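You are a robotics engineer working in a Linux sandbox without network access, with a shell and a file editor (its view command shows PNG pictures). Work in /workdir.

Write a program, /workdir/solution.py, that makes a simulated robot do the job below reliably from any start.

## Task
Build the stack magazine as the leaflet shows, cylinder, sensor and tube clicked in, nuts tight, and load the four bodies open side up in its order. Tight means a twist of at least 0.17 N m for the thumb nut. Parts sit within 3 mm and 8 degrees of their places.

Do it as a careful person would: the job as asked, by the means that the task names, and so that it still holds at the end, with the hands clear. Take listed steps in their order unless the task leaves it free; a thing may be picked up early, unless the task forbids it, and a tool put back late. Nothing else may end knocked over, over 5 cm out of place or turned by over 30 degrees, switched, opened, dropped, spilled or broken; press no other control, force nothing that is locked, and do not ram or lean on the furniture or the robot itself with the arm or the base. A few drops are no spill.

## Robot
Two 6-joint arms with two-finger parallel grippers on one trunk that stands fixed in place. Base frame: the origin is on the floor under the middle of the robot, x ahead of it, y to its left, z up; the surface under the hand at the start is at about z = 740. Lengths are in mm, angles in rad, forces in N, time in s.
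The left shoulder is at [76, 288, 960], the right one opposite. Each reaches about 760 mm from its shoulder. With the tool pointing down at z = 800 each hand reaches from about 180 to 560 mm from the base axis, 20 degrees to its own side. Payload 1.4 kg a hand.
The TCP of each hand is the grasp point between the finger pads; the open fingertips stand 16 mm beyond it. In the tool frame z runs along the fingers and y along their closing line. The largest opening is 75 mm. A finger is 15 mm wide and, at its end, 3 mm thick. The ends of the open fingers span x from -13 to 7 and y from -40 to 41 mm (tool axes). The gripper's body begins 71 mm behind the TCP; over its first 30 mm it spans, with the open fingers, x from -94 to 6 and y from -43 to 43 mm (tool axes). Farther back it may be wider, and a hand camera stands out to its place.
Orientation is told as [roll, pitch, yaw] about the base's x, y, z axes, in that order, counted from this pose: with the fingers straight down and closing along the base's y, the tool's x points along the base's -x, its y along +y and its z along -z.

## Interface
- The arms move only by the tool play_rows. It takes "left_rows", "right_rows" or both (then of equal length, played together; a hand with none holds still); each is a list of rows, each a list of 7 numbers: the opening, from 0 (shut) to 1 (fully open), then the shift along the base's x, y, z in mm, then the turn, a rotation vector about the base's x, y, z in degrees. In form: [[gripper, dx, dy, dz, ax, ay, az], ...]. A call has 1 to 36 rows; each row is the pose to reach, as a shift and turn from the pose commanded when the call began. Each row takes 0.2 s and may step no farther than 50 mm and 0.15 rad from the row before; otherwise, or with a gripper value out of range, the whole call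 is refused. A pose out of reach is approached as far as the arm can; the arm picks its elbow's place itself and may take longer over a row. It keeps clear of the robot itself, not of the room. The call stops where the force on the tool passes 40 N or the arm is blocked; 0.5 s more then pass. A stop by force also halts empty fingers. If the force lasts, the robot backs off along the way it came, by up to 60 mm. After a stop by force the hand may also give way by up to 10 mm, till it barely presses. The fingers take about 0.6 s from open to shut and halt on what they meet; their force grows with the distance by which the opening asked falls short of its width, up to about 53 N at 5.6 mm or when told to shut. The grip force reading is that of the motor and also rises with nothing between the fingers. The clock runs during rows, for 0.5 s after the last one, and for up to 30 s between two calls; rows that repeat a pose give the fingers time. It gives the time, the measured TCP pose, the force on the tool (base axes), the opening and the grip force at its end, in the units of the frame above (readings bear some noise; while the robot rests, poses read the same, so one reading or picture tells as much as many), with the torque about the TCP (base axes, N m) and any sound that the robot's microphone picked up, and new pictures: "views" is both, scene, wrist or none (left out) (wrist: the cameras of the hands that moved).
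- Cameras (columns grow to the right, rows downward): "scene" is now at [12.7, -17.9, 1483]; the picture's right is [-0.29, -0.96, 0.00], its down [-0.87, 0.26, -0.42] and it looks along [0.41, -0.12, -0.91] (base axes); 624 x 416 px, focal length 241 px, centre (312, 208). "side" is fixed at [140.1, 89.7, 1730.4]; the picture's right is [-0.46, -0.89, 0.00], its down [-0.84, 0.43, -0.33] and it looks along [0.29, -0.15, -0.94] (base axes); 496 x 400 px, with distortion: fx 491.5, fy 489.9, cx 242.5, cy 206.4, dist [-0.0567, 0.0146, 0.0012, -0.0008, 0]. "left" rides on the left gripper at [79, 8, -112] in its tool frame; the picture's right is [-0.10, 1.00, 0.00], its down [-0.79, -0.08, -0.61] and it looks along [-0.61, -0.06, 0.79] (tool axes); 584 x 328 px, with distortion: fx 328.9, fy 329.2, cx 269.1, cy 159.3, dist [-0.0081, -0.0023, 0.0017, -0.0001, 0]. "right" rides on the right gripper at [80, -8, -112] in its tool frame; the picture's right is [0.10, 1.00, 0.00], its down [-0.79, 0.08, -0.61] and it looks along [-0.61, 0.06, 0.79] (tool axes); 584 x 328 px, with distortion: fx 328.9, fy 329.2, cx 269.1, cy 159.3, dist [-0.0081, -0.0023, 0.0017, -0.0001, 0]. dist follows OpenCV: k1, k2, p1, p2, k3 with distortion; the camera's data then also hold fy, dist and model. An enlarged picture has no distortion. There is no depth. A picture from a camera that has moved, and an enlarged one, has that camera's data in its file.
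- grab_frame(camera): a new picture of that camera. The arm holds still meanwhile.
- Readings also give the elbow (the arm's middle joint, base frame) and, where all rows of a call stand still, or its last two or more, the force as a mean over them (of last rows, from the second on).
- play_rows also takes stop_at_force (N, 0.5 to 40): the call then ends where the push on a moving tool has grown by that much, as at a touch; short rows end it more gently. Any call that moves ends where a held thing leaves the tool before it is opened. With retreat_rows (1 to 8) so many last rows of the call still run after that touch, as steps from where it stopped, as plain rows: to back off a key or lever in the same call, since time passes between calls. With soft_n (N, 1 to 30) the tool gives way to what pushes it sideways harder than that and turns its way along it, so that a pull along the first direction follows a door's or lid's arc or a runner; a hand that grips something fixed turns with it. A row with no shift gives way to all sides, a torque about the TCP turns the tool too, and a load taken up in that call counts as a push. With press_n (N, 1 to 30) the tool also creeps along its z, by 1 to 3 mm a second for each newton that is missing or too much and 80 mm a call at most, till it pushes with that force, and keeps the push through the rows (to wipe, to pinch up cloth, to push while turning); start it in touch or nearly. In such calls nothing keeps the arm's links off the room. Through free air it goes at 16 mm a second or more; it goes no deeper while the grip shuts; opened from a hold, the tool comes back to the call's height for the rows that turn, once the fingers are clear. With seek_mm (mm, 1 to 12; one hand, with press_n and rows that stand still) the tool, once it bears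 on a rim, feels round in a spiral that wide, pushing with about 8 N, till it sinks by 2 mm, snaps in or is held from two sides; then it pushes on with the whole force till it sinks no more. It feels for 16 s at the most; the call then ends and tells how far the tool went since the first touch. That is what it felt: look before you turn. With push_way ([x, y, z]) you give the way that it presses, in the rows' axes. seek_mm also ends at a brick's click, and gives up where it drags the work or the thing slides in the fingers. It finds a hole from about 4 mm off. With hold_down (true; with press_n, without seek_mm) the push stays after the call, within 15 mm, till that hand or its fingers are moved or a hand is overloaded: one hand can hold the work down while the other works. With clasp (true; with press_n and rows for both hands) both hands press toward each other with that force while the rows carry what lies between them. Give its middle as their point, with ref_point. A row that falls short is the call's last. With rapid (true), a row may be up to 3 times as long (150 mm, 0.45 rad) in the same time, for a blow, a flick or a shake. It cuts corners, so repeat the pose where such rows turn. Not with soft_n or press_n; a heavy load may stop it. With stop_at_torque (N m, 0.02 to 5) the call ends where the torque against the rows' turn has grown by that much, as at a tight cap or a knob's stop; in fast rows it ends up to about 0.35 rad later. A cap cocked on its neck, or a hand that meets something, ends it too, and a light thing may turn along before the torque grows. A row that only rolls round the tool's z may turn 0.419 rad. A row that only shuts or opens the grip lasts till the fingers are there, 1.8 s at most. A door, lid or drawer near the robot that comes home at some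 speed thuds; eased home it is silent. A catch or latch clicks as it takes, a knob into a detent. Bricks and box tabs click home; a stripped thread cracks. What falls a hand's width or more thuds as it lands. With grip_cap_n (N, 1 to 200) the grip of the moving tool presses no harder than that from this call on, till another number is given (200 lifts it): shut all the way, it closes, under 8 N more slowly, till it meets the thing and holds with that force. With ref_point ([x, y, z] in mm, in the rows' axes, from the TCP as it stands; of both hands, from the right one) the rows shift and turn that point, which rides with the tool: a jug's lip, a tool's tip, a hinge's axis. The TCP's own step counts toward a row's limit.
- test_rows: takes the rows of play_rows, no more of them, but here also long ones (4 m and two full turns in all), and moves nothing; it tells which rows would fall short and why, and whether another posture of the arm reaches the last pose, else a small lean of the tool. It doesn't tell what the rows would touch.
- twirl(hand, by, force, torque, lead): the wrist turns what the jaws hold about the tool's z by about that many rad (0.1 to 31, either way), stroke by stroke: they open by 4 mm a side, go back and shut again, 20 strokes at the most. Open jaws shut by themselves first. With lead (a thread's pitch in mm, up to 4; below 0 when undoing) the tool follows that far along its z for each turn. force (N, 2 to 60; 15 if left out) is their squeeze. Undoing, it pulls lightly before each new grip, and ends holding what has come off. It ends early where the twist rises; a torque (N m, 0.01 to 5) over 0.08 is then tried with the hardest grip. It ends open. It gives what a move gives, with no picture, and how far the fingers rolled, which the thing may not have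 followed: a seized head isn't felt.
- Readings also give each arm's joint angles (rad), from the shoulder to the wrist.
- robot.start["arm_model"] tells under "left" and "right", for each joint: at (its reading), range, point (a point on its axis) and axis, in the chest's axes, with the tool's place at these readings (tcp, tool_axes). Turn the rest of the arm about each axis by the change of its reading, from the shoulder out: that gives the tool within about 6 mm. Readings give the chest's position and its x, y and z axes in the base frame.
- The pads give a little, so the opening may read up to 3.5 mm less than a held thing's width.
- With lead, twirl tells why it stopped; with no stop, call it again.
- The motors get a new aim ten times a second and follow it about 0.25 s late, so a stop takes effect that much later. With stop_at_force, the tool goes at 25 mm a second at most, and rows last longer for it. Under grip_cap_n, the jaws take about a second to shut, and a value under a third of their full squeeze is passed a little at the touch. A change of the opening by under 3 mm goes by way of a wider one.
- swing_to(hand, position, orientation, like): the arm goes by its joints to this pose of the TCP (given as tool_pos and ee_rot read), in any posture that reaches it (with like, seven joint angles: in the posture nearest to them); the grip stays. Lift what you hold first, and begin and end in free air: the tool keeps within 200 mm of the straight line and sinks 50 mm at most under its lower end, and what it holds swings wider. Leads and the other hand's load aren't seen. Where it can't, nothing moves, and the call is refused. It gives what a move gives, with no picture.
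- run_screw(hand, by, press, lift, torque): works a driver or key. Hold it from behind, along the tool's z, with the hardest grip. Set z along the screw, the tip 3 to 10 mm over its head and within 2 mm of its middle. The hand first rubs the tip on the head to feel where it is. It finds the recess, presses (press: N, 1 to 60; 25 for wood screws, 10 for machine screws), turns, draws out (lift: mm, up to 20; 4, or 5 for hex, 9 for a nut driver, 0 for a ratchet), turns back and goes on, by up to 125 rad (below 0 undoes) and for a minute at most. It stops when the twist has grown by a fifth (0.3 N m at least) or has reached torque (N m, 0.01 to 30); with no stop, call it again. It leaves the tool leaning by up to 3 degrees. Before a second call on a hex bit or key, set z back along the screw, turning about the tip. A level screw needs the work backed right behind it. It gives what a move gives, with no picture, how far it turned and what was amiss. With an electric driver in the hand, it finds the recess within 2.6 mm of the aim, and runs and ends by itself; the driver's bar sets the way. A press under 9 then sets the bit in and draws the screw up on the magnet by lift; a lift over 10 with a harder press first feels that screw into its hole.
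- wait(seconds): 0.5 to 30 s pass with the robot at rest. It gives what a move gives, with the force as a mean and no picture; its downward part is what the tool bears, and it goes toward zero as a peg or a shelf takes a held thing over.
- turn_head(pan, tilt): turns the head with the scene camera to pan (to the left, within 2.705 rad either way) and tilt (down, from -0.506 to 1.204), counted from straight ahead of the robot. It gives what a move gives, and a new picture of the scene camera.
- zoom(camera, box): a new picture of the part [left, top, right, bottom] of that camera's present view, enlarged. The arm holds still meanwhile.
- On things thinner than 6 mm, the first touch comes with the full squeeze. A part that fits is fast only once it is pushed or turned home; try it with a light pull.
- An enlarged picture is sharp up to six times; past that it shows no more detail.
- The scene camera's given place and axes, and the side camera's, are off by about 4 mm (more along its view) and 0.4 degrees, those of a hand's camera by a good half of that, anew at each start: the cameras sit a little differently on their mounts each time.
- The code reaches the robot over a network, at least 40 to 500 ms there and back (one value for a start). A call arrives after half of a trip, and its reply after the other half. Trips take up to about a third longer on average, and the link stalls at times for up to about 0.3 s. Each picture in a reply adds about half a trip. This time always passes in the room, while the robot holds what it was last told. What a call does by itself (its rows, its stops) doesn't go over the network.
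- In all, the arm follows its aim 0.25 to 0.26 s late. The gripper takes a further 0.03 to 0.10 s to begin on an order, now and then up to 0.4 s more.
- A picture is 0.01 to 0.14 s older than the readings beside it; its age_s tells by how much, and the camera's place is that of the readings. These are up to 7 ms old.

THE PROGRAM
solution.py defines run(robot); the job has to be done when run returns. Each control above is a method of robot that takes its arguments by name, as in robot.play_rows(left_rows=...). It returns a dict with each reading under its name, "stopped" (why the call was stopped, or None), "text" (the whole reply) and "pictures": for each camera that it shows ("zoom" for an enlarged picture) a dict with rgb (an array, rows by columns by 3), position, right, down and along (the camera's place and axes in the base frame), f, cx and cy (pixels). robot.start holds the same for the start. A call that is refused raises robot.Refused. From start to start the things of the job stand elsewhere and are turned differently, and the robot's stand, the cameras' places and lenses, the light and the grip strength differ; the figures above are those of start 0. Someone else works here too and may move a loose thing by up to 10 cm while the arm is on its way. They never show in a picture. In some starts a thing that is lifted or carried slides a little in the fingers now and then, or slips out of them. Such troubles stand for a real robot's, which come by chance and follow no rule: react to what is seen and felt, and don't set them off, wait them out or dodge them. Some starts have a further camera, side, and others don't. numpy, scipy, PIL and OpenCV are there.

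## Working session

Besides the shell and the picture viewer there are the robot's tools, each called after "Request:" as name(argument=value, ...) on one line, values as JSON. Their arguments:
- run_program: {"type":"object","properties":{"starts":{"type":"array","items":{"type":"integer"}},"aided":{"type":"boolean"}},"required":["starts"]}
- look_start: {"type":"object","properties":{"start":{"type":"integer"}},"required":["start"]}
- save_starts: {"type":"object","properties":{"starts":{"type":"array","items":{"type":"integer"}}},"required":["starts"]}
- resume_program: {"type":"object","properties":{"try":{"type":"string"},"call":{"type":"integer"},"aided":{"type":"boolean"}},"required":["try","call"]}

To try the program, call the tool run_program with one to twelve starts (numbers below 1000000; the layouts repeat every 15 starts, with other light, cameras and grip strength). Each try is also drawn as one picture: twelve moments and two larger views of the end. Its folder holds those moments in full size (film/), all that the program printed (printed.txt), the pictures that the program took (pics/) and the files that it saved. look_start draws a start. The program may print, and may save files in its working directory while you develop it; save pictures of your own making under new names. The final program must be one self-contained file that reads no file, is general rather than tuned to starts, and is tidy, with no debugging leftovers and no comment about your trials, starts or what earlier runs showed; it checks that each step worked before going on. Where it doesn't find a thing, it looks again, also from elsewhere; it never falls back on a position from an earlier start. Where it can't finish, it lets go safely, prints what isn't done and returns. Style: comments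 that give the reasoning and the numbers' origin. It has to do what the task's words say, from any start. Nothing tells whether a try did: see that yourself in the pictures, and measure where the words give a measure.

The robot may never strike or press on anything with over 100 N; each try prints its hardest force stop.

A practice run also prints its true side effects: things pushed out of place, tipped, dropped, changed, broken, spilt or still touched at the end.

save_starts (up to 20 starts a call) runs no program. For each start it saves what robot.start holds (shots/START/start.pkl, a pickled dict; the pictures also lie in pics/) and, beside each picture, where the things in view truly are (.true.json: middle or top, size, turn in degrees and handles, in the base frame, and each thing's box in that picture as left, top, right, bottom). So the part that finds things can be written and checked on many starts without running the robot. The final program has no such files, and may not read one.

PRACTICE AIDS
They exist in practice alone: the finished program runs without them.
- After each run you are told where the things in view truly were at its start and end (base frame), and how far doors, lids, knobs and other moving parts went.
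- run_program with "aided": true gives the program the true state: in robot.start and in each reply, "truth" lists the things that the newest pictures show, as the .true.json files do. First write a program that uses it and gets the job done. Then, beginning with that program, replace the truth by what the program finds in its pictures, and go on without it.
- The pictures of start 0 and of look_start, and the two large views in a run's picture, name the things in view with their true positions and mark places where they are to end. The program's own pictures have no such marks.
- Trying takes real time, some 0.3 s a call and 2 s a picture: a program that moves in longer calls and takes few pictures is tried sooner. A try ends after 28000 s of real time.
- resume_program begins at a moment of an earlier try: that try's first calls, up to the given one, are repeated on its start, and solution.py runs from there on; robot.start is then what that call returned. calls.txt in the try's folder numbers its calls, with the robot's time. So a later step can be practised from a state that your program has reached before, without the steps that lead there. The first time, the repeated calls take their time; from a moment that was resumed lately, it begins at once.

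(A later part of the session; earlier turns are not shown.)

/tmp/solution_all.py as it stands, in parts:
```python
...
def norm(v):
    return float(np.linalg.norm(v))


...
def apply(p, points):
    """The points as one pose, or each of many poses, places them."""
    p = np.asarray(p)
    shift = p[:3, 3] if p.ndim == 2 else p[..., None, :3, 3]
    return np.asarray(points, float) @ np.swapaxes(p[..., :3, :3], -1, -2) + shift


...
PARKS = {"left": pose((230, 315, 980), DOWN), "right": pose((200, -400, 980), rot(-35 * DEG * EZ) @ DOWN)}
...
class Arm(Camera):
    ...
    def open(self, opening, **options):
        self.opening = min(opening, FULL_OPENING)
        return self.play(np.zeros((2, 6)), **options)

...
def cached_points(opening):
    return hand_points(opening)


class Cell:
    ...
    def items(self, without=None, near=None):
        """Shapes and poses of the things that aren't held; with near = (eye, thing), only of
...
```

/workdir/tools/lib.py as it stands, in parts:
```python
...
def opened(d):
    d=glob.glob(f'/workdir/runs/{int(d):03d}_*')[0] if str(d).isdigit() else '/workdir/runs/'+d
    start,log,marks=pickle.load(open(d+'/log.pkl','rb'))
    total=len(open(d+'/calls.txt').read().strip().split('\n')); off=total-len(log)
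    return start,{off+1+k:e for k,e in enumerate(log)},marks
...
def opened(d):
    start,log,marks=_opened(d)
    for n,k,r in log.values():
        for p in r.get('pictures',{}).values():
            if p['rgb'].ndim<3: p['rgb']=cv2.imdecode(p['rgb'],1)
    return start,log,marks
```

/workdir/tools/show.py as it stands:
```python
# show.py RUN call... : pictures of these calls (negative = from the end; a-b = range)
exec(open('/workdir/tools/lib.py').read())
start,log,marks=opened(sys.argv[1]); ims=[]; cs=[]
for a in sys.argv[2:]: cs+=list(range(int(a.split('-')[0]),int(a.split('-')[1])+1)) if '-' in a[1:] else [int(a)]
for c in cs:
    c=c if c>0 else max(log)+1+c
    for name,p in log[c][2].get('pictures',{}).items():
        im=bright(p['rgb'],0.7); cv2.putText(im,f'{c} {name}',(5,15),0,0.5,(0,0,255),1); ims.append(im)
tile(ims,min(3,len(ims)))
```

View /tmp/a.png

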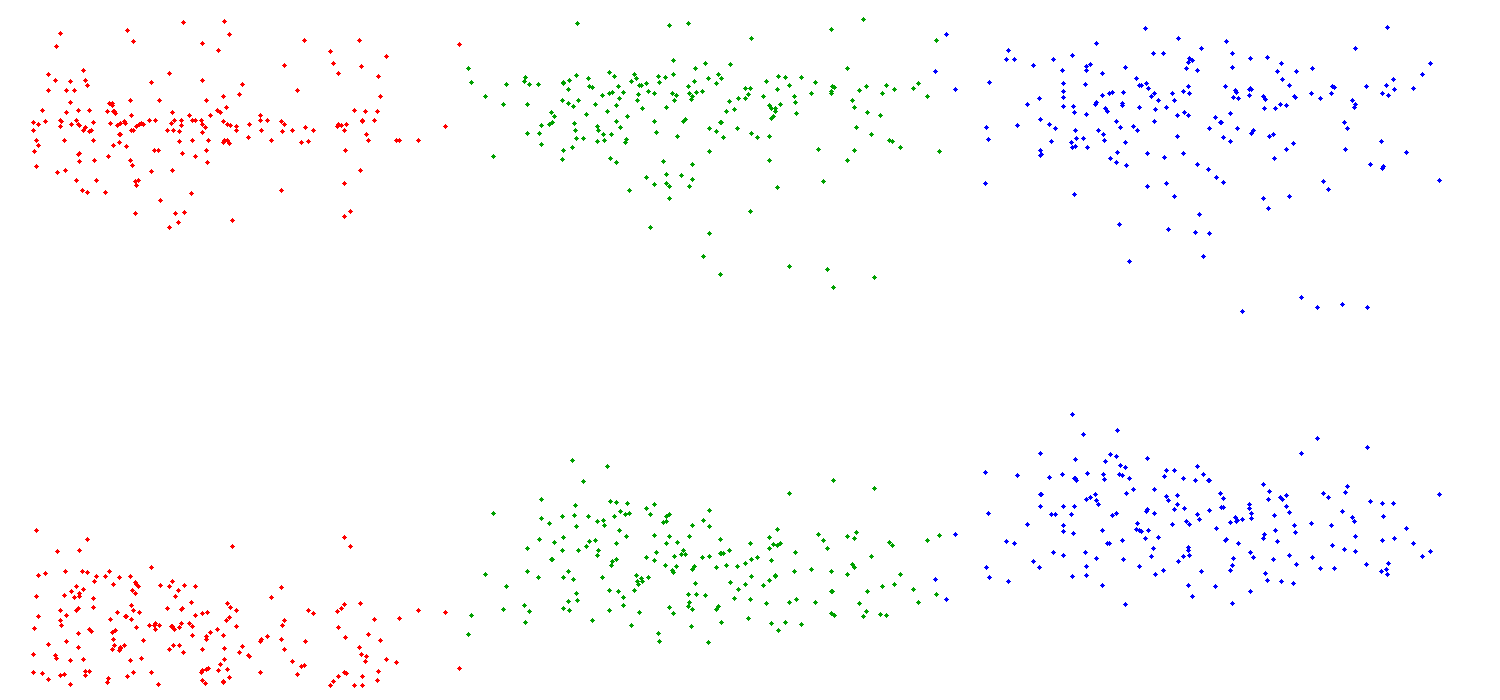

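```bash
cd /workdir; export OMP_NUM_THREADS=1; python3 - <<'E'
exec(open('/workdir/tools/lib.py').read())
B,F=pickle.load(open('/tmp/bf.pkl','rb'))
from scipy.optimize import least_squares
# spheres in tool frame: tip, palm, camera, wrist
names=['tcp','palm','cam','wrist']
C=np.array([(0,0,0),(-44,0,-75),(85,8,-115),(-44,0,-166)],float)
P=apply(B,C)
for j in range(4):
    print(names[j],np.percentile(P[:,j,0],[0,5,25,50,75,95,100]))
def sd(p,front,top): 
    d=np.stack([p[...,0]-front,p[...,2]-top],-1); return np.linalg.norm(np.maximum(d,0),axis=-1)+np.minimum(d.max(-1),0)
def res(v): return (sd(apply(B,C),v[0],v[1])-v[2:6]).min(1)
r=least_squares(res,[160,950,40,70,40,60],loss='soft_l1',f_scale=4); print(r.x,np.percentile(res(r.x),[0,5,25,50,75,95,100]))
e=res(r.x)
for k in np.argsort(-np.abs(e))[:25]: print(round(e[k]),P[k].round().tolist())
print('free',np.sort((sd(apply(F,C),*r.x[:2])-r.x[2:6]).min(1)).round()[:20])
E
```

```text
tcp [103.  137.8 189.  206.  220.  284.4 309. ]
palm [ 50.53 143.97 197.92 227.97 241.95 271.71 313.9 ]
cam [-11.88  76.37 125.94 167.72 219.01 293.79 342.51]
wrist [ 18.56 105.11 187.92 223.98 243.91 276.73 302.11]
[149.02 855.18  52.23  88.74  32.42  35.2 ] [-39.89 -21.26  -8.05   0.07   5.44  37.68  97.27]
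97 [[245.0, 269.0, 970.0], [234.0, 252.0, 1054.0], [107.0, 268.0, 1009.0], [178.0, 237.0, 1124.0]]
75 [[164.0, 326.0, 982.0], [183.0, 286.0, 1057.0], [135.0, 406.0, 1097.0], [183.0, 286.0, 1148.0]]
67 [[260.0, 274.0, 898.0], [264.0, 244.0, 980.0], [141.0, 300.0, 974.0], [224.0, 230.0, 1060.0]]
64 [[114.0, -17.0, 972.0], [51.0, -11.0, 1031.0], [158.0, 38.0, 1097.0], [22.0, 14.0, 1114.0]]
52 [[119.0, -23.0, 959.0], [64.0, -53.0, 1020.0], [112.0, 62.0, 1075.0], [23.0, -42.0, 1100.0]]
51 [[110.0, 108.0, 959.0], [74.0, 50.0, 1013.0], [66.0, 166.0, 1082.0], [33.0, 31.0, 1092.0]]
49 [[205.0, 279.0, 954.0], [159.0, 216.0, 992.0], [225.0, 273.0, 1095.0], [133.0, 173.0, 1068.0]]
46 [[158.0, 302.0, 953.0], [192.0, 274.0, 1028.0], [97.0, 363.0, 1068.0], [192.0, 274.0, 1119.0]]
45 [[227.0, 246.0, 923.0], [205.0, 311.0, 977.0], [260.0, 220.0, 1060.0], [204.0, 347.0, 1060.0]]
44 [[240.0, 284.0, 886.0], [242.0, 240.0, 961.0], [131.0, 316.0, 974.0], [204.0, 218.0, 1040.0]]
-40 [[150.0, 282.0, 867.0], [181.0, 286.0, 949.0], [80.0, 376.0, 949.0], [175.0, 320.0, 1033.0]]
36 [[209.0, 316.0, 920.0], [184.0, 370.0, 983.0], [141.0, 250.0, 1027.0], [146.0, 383.0, 1065.0]]
-36 [[215.0, 220.0, 856.0], [171.0, 163.0, 904.0], [254.0, 220.0, 994.0], [153.0, 126.0, 985.0]]
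-36 [[234.0, -56.0, 825.0], [185.0, -75.0, 894.0], [307.0, -53.0, 948.0], [177.0, -85.0, 984.0]]
-31 [[147.0, -16.0, 876.0], [181.0, 0.0, 955.0], [84.0, 93.0, 944.0], [180.0, 48.0, 1032.0]]
-31 [[168.0, 136.0, 865.0], [224.0, 121.0, 930.0], [105.0, 85.0, 983.0], [240.0, 90.0, 1014.0]]
-28 [[137.0, 154.0, 879.0], [118.0, 95.0, 940.0], [191.0, 187.0, 1008.0], [122.0, 68.0, 1027.0]]
-27 [[174.0, 246.0, 771.0], [235.0, 262.0, 830.0], [123.0, 247.0, 904.0], [260.0, 270.0, 917.0]]
-26 [[160.0, -34.0, 878.0], [202.0, -33.0, 954.0], [79.0, 13.0, 987.0], [202.0, -20.0, 1044.0]]
24 [[210.0, 282.0, 902.0], [184.0, 303.0, 982.0], [118.0, 187.0, 958.0], [136.0, 283.0, 1056.0]]
23 [[196.0, 234.0, 915.0], [248.0, 257.0, 980.0], [129.0, 311.0, 1015.0], [259.0, 297.0, 1061.0]]
23 [[159.0, 198.0, 930.0], [211.0, 216.0, 997.0], [91.0, 265.0, 1036.0], [221.0, 250.0, 1081.0]]
-22 [[179.0, 328.0, 842.0], [230.0, 370.0, 898.0], [107.0, 385.0, 952.0], [240.0, 416.0, 977.0]]
-21 [[176.0, 280.0, 870.0], [191.0, 323.0, 944.0], [196.0, 193.0, 983.0], [211.0, 322.0, 1033.0]]
-21 [[180.0, 195.0, 846.0], [169.0, 173.0, 930.0], [44.0, 165.0, 880.0], [115.0, 145.0, 997.0]]
free [-31. -28. -27. -22. -20. -19. -15. -14. -13. -12. -10.  -7.  -7.  -0.   1.   3.   3.   5.   7.  13.]
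```

View /workdir/runs/030_start39/film.png

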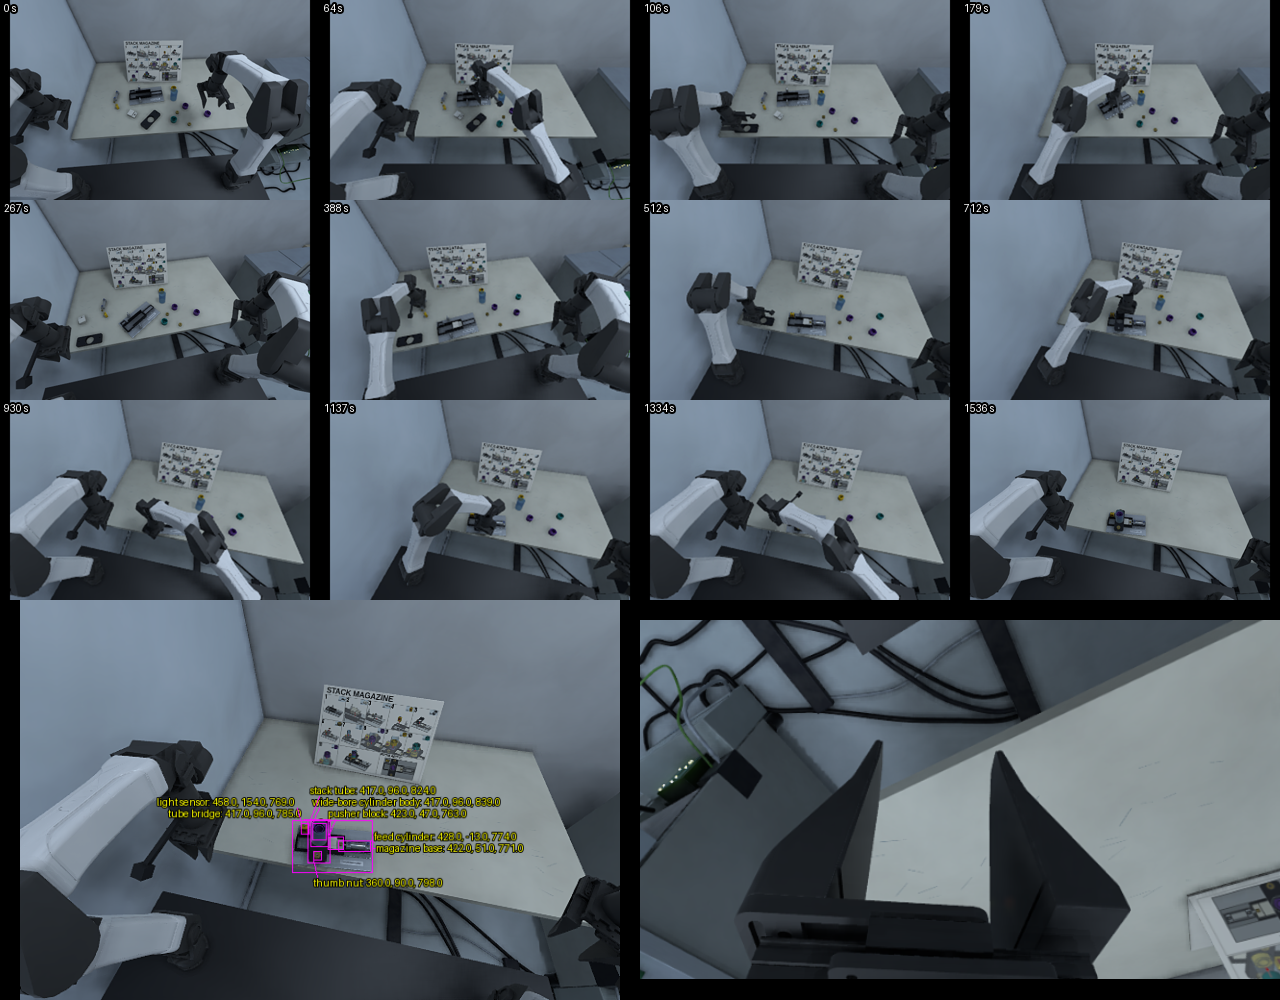

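```bash
cd /workdir; export OMP_NUM_THREADS=1; python3 - <<'E'
exec(open('/workdir/tools/lib.py').read())
B,F=pickle.load(open('/tmp/bf.pkl','rb'))
from scipy.optimize import least_squares
C=np.array([(0,0,0),(-44,0,-75),(85,8,-115),(-44,0,-166)],float)
def sd(p,front,top,bot): 
    d=np.stack([p[...,0]-front,np.maximum(p[...,2]-top,bot-p[...,2])],-1); return np.linalg.norm(np.maximum(d,0),axis=-1)+np.minimum(d.max(-1),0)
def col(p,r,x=60): return np.linalg.norm(p[...,:2]-(x,300),axis=-1)-r
H=np.vstack(cached_points(75.0))
def res(v,T=B): 
    P=apply(T,H); return np.minimum(sd(P,*v[:3])-v[5],col(P,v[3],v[4])).min(1)
r=least_squares(res,[150,890,840,50,60,10],loss='soft_l1',f_scale=4); print(r.x,np.percentile(res(r.x),[0,5,25,50,75,95,100]))
e=res(r.x); P=apply(B,C)
for k in np.argsort(-np.abs(e))[:12]: print(round(e[k]),P[k].round().tolist())
print('free',np.sort(res(r.x,F)).round()[:20])
# few spheres version
C2=np.array([(-5,-40,5),(-5,40,5),(-85,-50,-70),(-85,50,-70),(0,-50,-70),(0,50,-70),(85,0,-115),(-44,0,-166)],float)
def res2(v,T=B): 
    P=apply(T,C2); rad=np.array([v[4],v[4],v[5],v[5],v[5],v[5],v[6],v[7]]); return (np.minimum(sd(P,150,*v[:2]),col(P,v[2],v[3]))-rad).min(1)
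r=least_squares(res2,[890,840,50,60,20,30,30,50],loss='soft_l1',f_scale=4); print(r.x,np.percentile(res2(r.x),[0,5,25,50,75,95,100]))
e=res2(r.x)
for k in np.argsort(-np.abs(e))[:12]: print(round(e[k]),P[k].round().tolist())
print('free',np.sort(res2(r.x,F)).round()[:20])
E
```

```text
[   -758.32 -196361.37  198128.31       7.44     117.38  197248.57] [-5.52 -1.83 -1.38 -0.9   0.76 12.39 55.82]
56 [[114.0, -17.0, 972.0], [51.0, -11.0, 1031.0], [158.0, 38.0, 1097.0], [22.0, 14.0, 1114.0]]
41 [[119.0, -23.0, 959.0], [64.0, -53.0, 1020.0], [112.0, 62.0, 1075.0], [23.0, -42.0, 1100.0]]
40 [[110.0, 108.0, 959.0], [74.0, 50.0, 1013.0], [66.0, 166.0, 1082.0], [33.0, 31.0, 1092.0]]
20 [[193.0, 90.0, 804.0], [234.0, 73.0, 879.0], [118.0, 131.0, 919.0], [234.0, 73.0, 970.0]]
19 [[264.0, -35.0, 805.0], [240.0, -72.0, 880.0], [317.0, 32.0, 920.0], [240.0, -72.0, 971.0]]
19 [[196.0, -41.0, 802.0], [236.0, -59.0, 877.0], [122.0, 2.0, 917.0], [236.0, -59.0, 968.0]]
15 [[274.0, -63.0, 798.0], [241.0, -93.0, 873.0], [343.0, -12.0, 913.0], [241.0, -93.0, 964.0]]
14 [[190.0, 117.0, 798.0], [231.0, 102.0, 873.0], [113.0, 154.0, 913.0], [231.0, 102.0, 964.0]]
14 [[228.0, 288.0, 797.0], [236.0, 245.0, 872.0], [220.0, 373.0, 912.0], [236.0, 245.0, 963.0]]
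12 [[267.0, -4.0, 767.0], [243.0, -41.0, 842.0], [320.0, 63.0, 882.0], [243.0, -41.0, 933.0]]
12 [[138.0, 250.0, 917.0], [142.0, 171.0, 953.0], [153.0, 254.0, 1059.0], [147.0, 119.0, 1028.0]]
12 [[188.0, 32.0, 789.0], [243.0, 15.0, 854.0], [140.0, 80.0, 915.0], [262.0, 19.0, 943.0]]
free [-6. -4. -3. -3. -2. -2. -2. -2. -2. -2. -2. -1. -1. -1. -1. -1. -1. -1. -1. -1.]
[864.55 798.73  18.91  93.38  22.69  28.96  24.5  -78.65] [-21.93  -8.93  -3.15  -0.51   3.87  13.57  64.5 ]
64 [[114.0, -17.0, 972.0], [51.0, -11.0, 1031.0], [158.0, 38.0, 1097.0], [22.0, 14.0, 1114.0]]
49 [[119.0, -23.0, 959.0], [64.0, -53.0, 1020.0], [112.0, 62.0, 1075.0], [23.0, -42.0, 1100.0]]
48 [[110.0, 108.0, 959.0], [74.0, 50.0, 1013.0], [66.0, 166.0, 1082.0], [33.0, 31.0, 1092.0]]
26 [[204.0, 215.0, 843.0], [247.0, 204.0, 918.0], [124.0, 244.0, 958.0], [247.0, 204.0, 1009.0]]
-22 [[164.0, 326.0, 982.0], [183.0, 286.0, 1057.0], [135.0, 406.0, 1097.0], [183.0, 286.0, 1148.0]]
-21 [[170.0, 262.0, 909.0], [203.0, 233.0, 984.0], [112.0, 324.0, 1024.0], [203.0, 233.0, 1075.0]]
20 [[209.0, 298.0, 846.0], [234.0, 302.0, 929.0], [111.0, 247.0, 937.0], [218.0, 284.0, 1017.0]]
18 [[206.0, 287.0, 895.0], [215.0, 289.0, 981.0], [93.0, 232.0, 964.0], [183.0, 269.0, 1064.0]]
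16 [[309.0, 117.0, 813.0], [304.0, 98.0, 898.0], [186.0, 52.0, 848.0], [259.0, 59.0, 967.0]]
15 [[209.0, 228.0, 817.0], [251.0, 215.0, 892.0], [130.0, 260.0, 932.0], [251.0, 215.0, 983.0]]
14 [[296.0, 112.0, 772.0], [271.0, 129.0, 854.0], [183.0, 34.0, 813.0], [216.0, 110.0, 925.0]]
14 [[150.0, 213.0, 903.0], [144.0, 189.0, 986.0], [24.0, 154.0, 936.0], [98.0, 150.0, 1053.0]]
free [-24. -22. -20. -16. -16. -14. -13. -11. -11. -11.  -8.  -6.  -5.  -5.  -3.  -3.  -2.   0.   2.   2.]
```

```bash
cd /workdir; export OMP_NUM_THREADS=1; python3 - <<'E'
exec(open('/workdir/tools/lib.py').read())
B,F=pickle.load(open('/tmp/bf.pkl','rb'))
from scipy.optimize import least_squares
def sd(p,front,top,bot): 
    d=np.stack([p[...,0]-front,np.maximum(p[...,2]-top,bot-p[...,2])],-1); return np.linalg.norm(np.maximum(d,0),axis=-1)+np.minimum(d.max(-1),0)
def col(p,r,x,y): return np.linalg.norm(p[...,:2]-(x,y),axis=-1)-r
C2=np.array([(0,-40,10),(0,40,10),(-95,-45,-70),(-95,45,-70),(0,-45,-70),(0,45,-70),(95,0,-115),(-44,0,-166)],float)
for front,top,rc in ((185,900,70),(190,910,75),(195,915,80)):
    def res(T):
        P=apply(T,C2); return np.minimum(np.minimum(sd(P,front,top,0),col(P,rc,60,300)),col(P,100,0,0)).min(1)
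    e=res(B); print(np.percentile(e,[0,5,25,50,75,95,100])); P=apply(B,C2[[0,6,7]])
    for k in np.argsort(-e)[:5]: print('  ',round(e[k]),P[k].round().tolist())
print(np.minimum(sd(apply(PARKS['left'],C2),190,910,0),col(apply(PARKS['left'],C2),75,60,300)), col(apply(PARKS['right'],C2),75,60,-300))
E
```

```text
[-88.34 -27.72 -17.53 -12.73  -6.45   0.49  23.56]
   24 [[177.0, 308.0, 949.0], [225.0, 284.0, 1101.0], [133.0, 173.0, 1068.0]]
   16 [[262.0, 260.0, 907.0], [272.0, 215.0, 1062.0], [204.0, 347.0, 1060.0]]
   9 [[194.0, 176.0, 833.0], [112.0, 238.0, 958.0], [247.0, 204.0, 1009.0]]
   8 [[229.0, 265.0, 832.0], [106.0, 236.0, 933.0], [218.0, 284.0, 1017.0]]
   7 [[147.0, 310.0, 907.0], [153.0, 413.0, 1032.0], [200.0, 282.0, 1083.0]]
[-88.34 -34.   -24.01 -18.23 -12.66  -5.64  18.56]
   19 [[177.0, 308.0, 949.0], [225.0, 284.0, 1101.0], [133.0, 173.0, 1068.0]]
   11 [[262.0, 260.0, 907.0], [272.0, 215.0, 1062.0], [204.0, 347.0, 1060.0]]
   4 [[194.0, 176.0, 833.0], [112.0, 238.0, 958.0], [247.0, 204.0, 1009.0]]
   3 [[229.0, 265.0, 832.0], [106.0, 236.0, 933.0], [218.0, 284.0, 1017.0]]
   0 [[229.0, 254.0, 885.0], [89.0, 221.0, 960.0], [183.0, 269.0, 1064.0]]
[-88.34 -39.   -28.73 -23.23 -17.66 -10.64  13.56]
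   14 [[177.0, 308.0, 949.0], [225.0, 284.0, 1101.0], [133.0, 173.0, 1068.0]]
   6 [[262.0, 260.0, 907.0], [272.0, 215.0, 1062.0], [204.0, 347.0, 1060.0]]
   -2 [[194.0, 176.0, 833.0], [112.0, 238.0, 958.0], [247.0, 204.0, 1009.0]]
   -2 [[229.0, 265.0, 832.0], [106.0, 236.0, 933.0], [218.0, 284.0, 1017.0]]
   -5 [[229.0, 254.0, 885.0], [89.0, 221.0, 960.0], [183.0, 269.0, 1064.0]]
[ 72.11  72.11 191.69 194.49  97.63 105.28   1.49 139.53] [102.   101.27 196.08 195.54 103.24 102.43   2.06 141.04]
```

```bash
cd /workdir; for d in runs/030_start30 runs/030_start39 runs/029* runs/015*; do echo $d $(ls -l --time-style=full-iso $d | awk 'NR>1{print substr($7,1,8)":"$9}' | tr '\n' ' '); done; ls -l --time-style=full-iso old/ | tail -3; ls runs/030_start39/pics | wc -l; ls -l --time-style=full-iso runs/030_start39/pics | awk '{print $7,$9}' | sed -n '2p;$p';  ls -l --time-style=full-iso runs/030_start30/pics | awk '{print $7,$9}' | sed -n '2p;$p'; tail -3 runs/030_start39/calls.txt; df -h /workdir | tail -1; du -sh runs
```

```text
runs/030_start30 00:00:00:calls.txt 15:12:23:film 00:00:00:film.png 15:11:38:log.pkl 15:11:34:pics 15:11:38:printed.txt 14:59:01:solution.py 15:11:38:trace.txt
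runs/030_start39 00:00:00:calls.txt 15:44:29:film 00:00:00:film.png 15:43:22:log.pkl 15:43:08:pics 15:43:22:printed.txt 14:59:02:solution.py 15:43:22:trace.txt
runs/029_start30 00:00:00:calls.txt 14:56:06:film 00:00:00:film.png 14:55:57:log.pkl 14:55:54:pics 14:55:57:printed.txt 14:52:21:solution.py 14:55:57:trace.txt
runs/029_start39 00:00:00:calls.txt 14:55:40:film 00:00:00:film.png 14:55:27:log.pkl 14:55:27:pics 14:55:27:printed.txt 14:52:21:solution.py 14:55:27:trace.txt
runs/015_start15 00:00:00:calls.txt 00:00:00:film.png 09:31:30:log.pkl 09:31:19:printed.txt 09:31:18:solution.py
runs/015_start16 00:00:00:calls.txt 00:00:00:film.png 09:31:30:log.pkl 09:31:15:printed.txt 09:31:14:solution.py
runs/015_start17 00:00:00:calls.txt 00:00:00:film.png 09:31:10:log.pkl 09:30:58:printed.txt 09:30:58:solution.py
runs/015_start18 00:00:00:calls.txt 00:00:00:film.png 09:31:30:log.pkl 09:31:17:printed.txt 09:31:16:solution.py
runs/015_start19 00:00:00:calls.txt 00:00:00:film.png 09:31:33:log.pkl 09:31:18:printed.txt 09:31:17:solution.py
runs/015_start20 00:00:00:calls.txt 00:00:00:film.png 09:31:10:log.pkl 09:31:00:printed.txt 09:30:59:solution.py
runs/015_start21 00:00:00:calls.txt 00:00:00:film.png 09:31:11:log.pkl 09:30:56:printed.txt 09:30:56:solution.py
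runs/015_start22 00:00:00:calls.txt 00:00:00:film.png 09:31:10:log.pkl 09:30:59:printed.txt 09:30:58:solution.py
-rw-r--r-- 1 agent agent   1886 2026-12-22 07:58:53.586169456 +0000 exp_base.py
-rw-r--r-- 1 agent agent   2213 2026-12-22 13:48:02.148399204 +0000 ins.py
-rw-r--r-- 1 agent agent 112557 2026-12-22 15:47:30.300077290 +0000 sol_030.py
584
00:00:00.000000000 000_left.json
00:00:00.000000000 529_zoom.png
00:00:00.000000000 000_left.json
00:00:00.000000000 209_left.png
475 1524.0 s zoom
476 1531.8 s play_rows
477 1535.7 s play_rows
/dev/vda        252G  2.2G   79G   3% /
717M	runs
```

```bash
cd /workdir; export OMP_NUM_THREADS=1; grep 'sensor' runs/030_start39/trace.txt | cut -c1-150 | head -16; cat runs/030_start39/printed.txt; python3 - <<'E'
exec(open('/workdir/tools/lib.py').read())
start,log,marks=opened('030_start39')
for c in range(286,294):
    n,k,r=log[c]
    print(c,n,{a:(b if 'rows' not in a else (len(b),np.round(b[0],1),np.round(b[-1],1))) for a,b in k.items()},r.get('right_tool_pos'),r.get('right_ee_rot'),r.get('right_joint angles'))
E
python3 tools/show.py 030_start39 133 288 289 398 419 448
```

```text
[12 6s]   search scene sensor 0.67 [552.  247.7 740. ] yaw 36.0 tilt 0.0
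[12 6s]   search scene sensor 0.67 [552.  247.5 740. ] yaw 40.0 tilt 0.0
[12 6s]   search scene sensor 0.71 [539.5 243.5 748.3] yaw 112.0 tilt 90.0
[12 6s]   search scene sensor 0.57 [541.  245.8 747.7] yaw -72.0 tilt 90.0
[12 6s]   search scene sensor 0.74 [541.2 239.  751.7] yaw 32.0 tilt 90.0
[12 6s]   search scene sensor 0.73 [540.2 243.4 751.7] yaw -164.0 tilt 90.0
[12 6s]     fit scene sensor sup 0.51 len 56 innov [ 3.   0.  -2.2] [0.  2.6 0. ]
[12 6s]     fit scene sensor sup 0.53 len 48 innov [-0.  -1.8 -6.3] [ 4.1 -0.  -0. ]
[62 189s]   search scene sensor 0.69 [546.9 243.3 740. ] yaw 40.0 tilt 0.0
[62 189s]   search scene sensor 0.69 [546.9 243.3 740. ] yaw 40.0 tilt 0.0
[62 189s]   search scene sensor 0.73 [535.1 238.8 748.3] yaw 112.0 tilt 90.0
[62 189s]   search scene sensor 0.60 [536.9 239.3 747.7] yaw -64.0 tilt 90.0
[62 189s]   search scene sensor 0.74 [534.3 235.5 751.7] yaw 28.0 tilt 90.0
[62 189s]   search scene sensor 0.75 [535.  240.3 751.7] yaw -168.0 tilt 90.0
[62 189s]     fit scene sensor sup 0.48 len 50 innov [1.3 0.  6.3] [-0.   2.9  0. ]
[62 189s]     fit scene sensor sup 0.37 len 66 innov [-1.1 -0.   4.9] [0.  0.4 0. ]
Trouble: the base isn't where it was expected.
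Trouble: the base isn't where it was expected.
Trouble: the sensor is out of reach.
Trouble: row 1 steps farther than a row can; nothing moved.
The stack magazine is built and loaded.
calls 477 t 1535.7
286 play_rows {'right_rows': (9, array([0., 0., 0., 0., 0., 0., 0.]), array([0., 0., 0., 0., 0., 0., 0.])), 'press_n': 6, 'push_way': [0.004232516237635964, 0.006316212385289713, -0.9999710952159577], 'views': 'wrist'} [358.5, 90.4, 815.0] [-0.01, -0.074, 2.709] [0.981, 0.965, 0.0, 1.052, 1.124, 1.497, -1.728]
287 play_rows {'right_rows': (2, array([0.4, 0. , 0. , 0. , 0. , 0. , 0. ]), array([0.4, 0. , 0. , 0. , 0. , 0. , 0. ]))} [358.3, 91.3, 811.1] [-0.011, -0.073, 2.715] [0.983, 0.972, 0.0, 1.058, 1.114, 1.496, -1.733]
288 play_rows {'right_rows': (3, array([ 0.4, -1.4,  2.3, -2. , -0.2, -1.1,  1.6]), array([ 0.4, -1.4,  2.5, -2. ,  0.2, -1.4,  9.1])), 'views': 'wrist'} [359.7, 93.2, 810.1] [-0.021, -0.047, 2.867] [0.988, 0.944, 0.0, 1.115, 1.075, 1.52, -1.88]
289 play_rows {'right_rows': (15, array([ 0.4, -3.3,  1.1,  4.5,  0.1,  0.3,  0.5]), array([ 0.4, -4.8,  1.2, -0.5,  0.1,  0.3,  0.5])), 'views': 'wrist'} [353.0, 95.4, 810.0] [-0.025, -0.054, 2.885] [0.998, 0.935, 0.0, 1.134, 1.066, 1.511, -1.887]
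290 play_rows {'right_rows': (2, array([0., 0., 0., 0., 0., 0., 0.]), array([0., 0., 0., 0., 0., 0., 0.]))} [352.5, 93.6, 809.8] [-0.018, -0.058, 2.88] [0.997, 0.934, 0.0, 1.134, 1.073, 1.51, -1.883]
291 play_rows {'right_rows': (8, array([ 0. , -0.1,  0.3,  0. , -0.3,  0.3, -7.4]), array([  0. ,   0.5,   2.2,   1.4,  -2.3,   2. , -59.5])), 'stop_at_torque': 0.3} [354.5, 97.1, 810.7] [0.025, -0.049, 1.855] [0.983, 1.206, 0.0, 0.611, 1.311, 1.518, -0.873]
292 play_rows {'right_rows': (2, array([0.4, 0. , 0. , 0. , 0. , 0. , 0. ]), array([0.4, 0. , 0. , 0. , 0. , 0. , 0. ]))} [355.3, 98.1, 810.6] [0.014, -0.054, 1.846] [0.983, 1.194, 0.0, 0.635, 1.288, 1.52, -0.862]
293 play_rows {'right_rows': (10, array([ 0.4,  0.2, -5.1, -0. , -0.5,  0.8, -0.7]), array([ 0.4,  0.9, -3.8, -1.5,  1.5, -1.6, 58.9])), 'views': 'wrist'} [360.1, 93.8, 809.9] [-0.014, -0.028, 2.864] [0.995, 0.953, 0.0, 1.105, 1.079, 1.539, -1.869]
```

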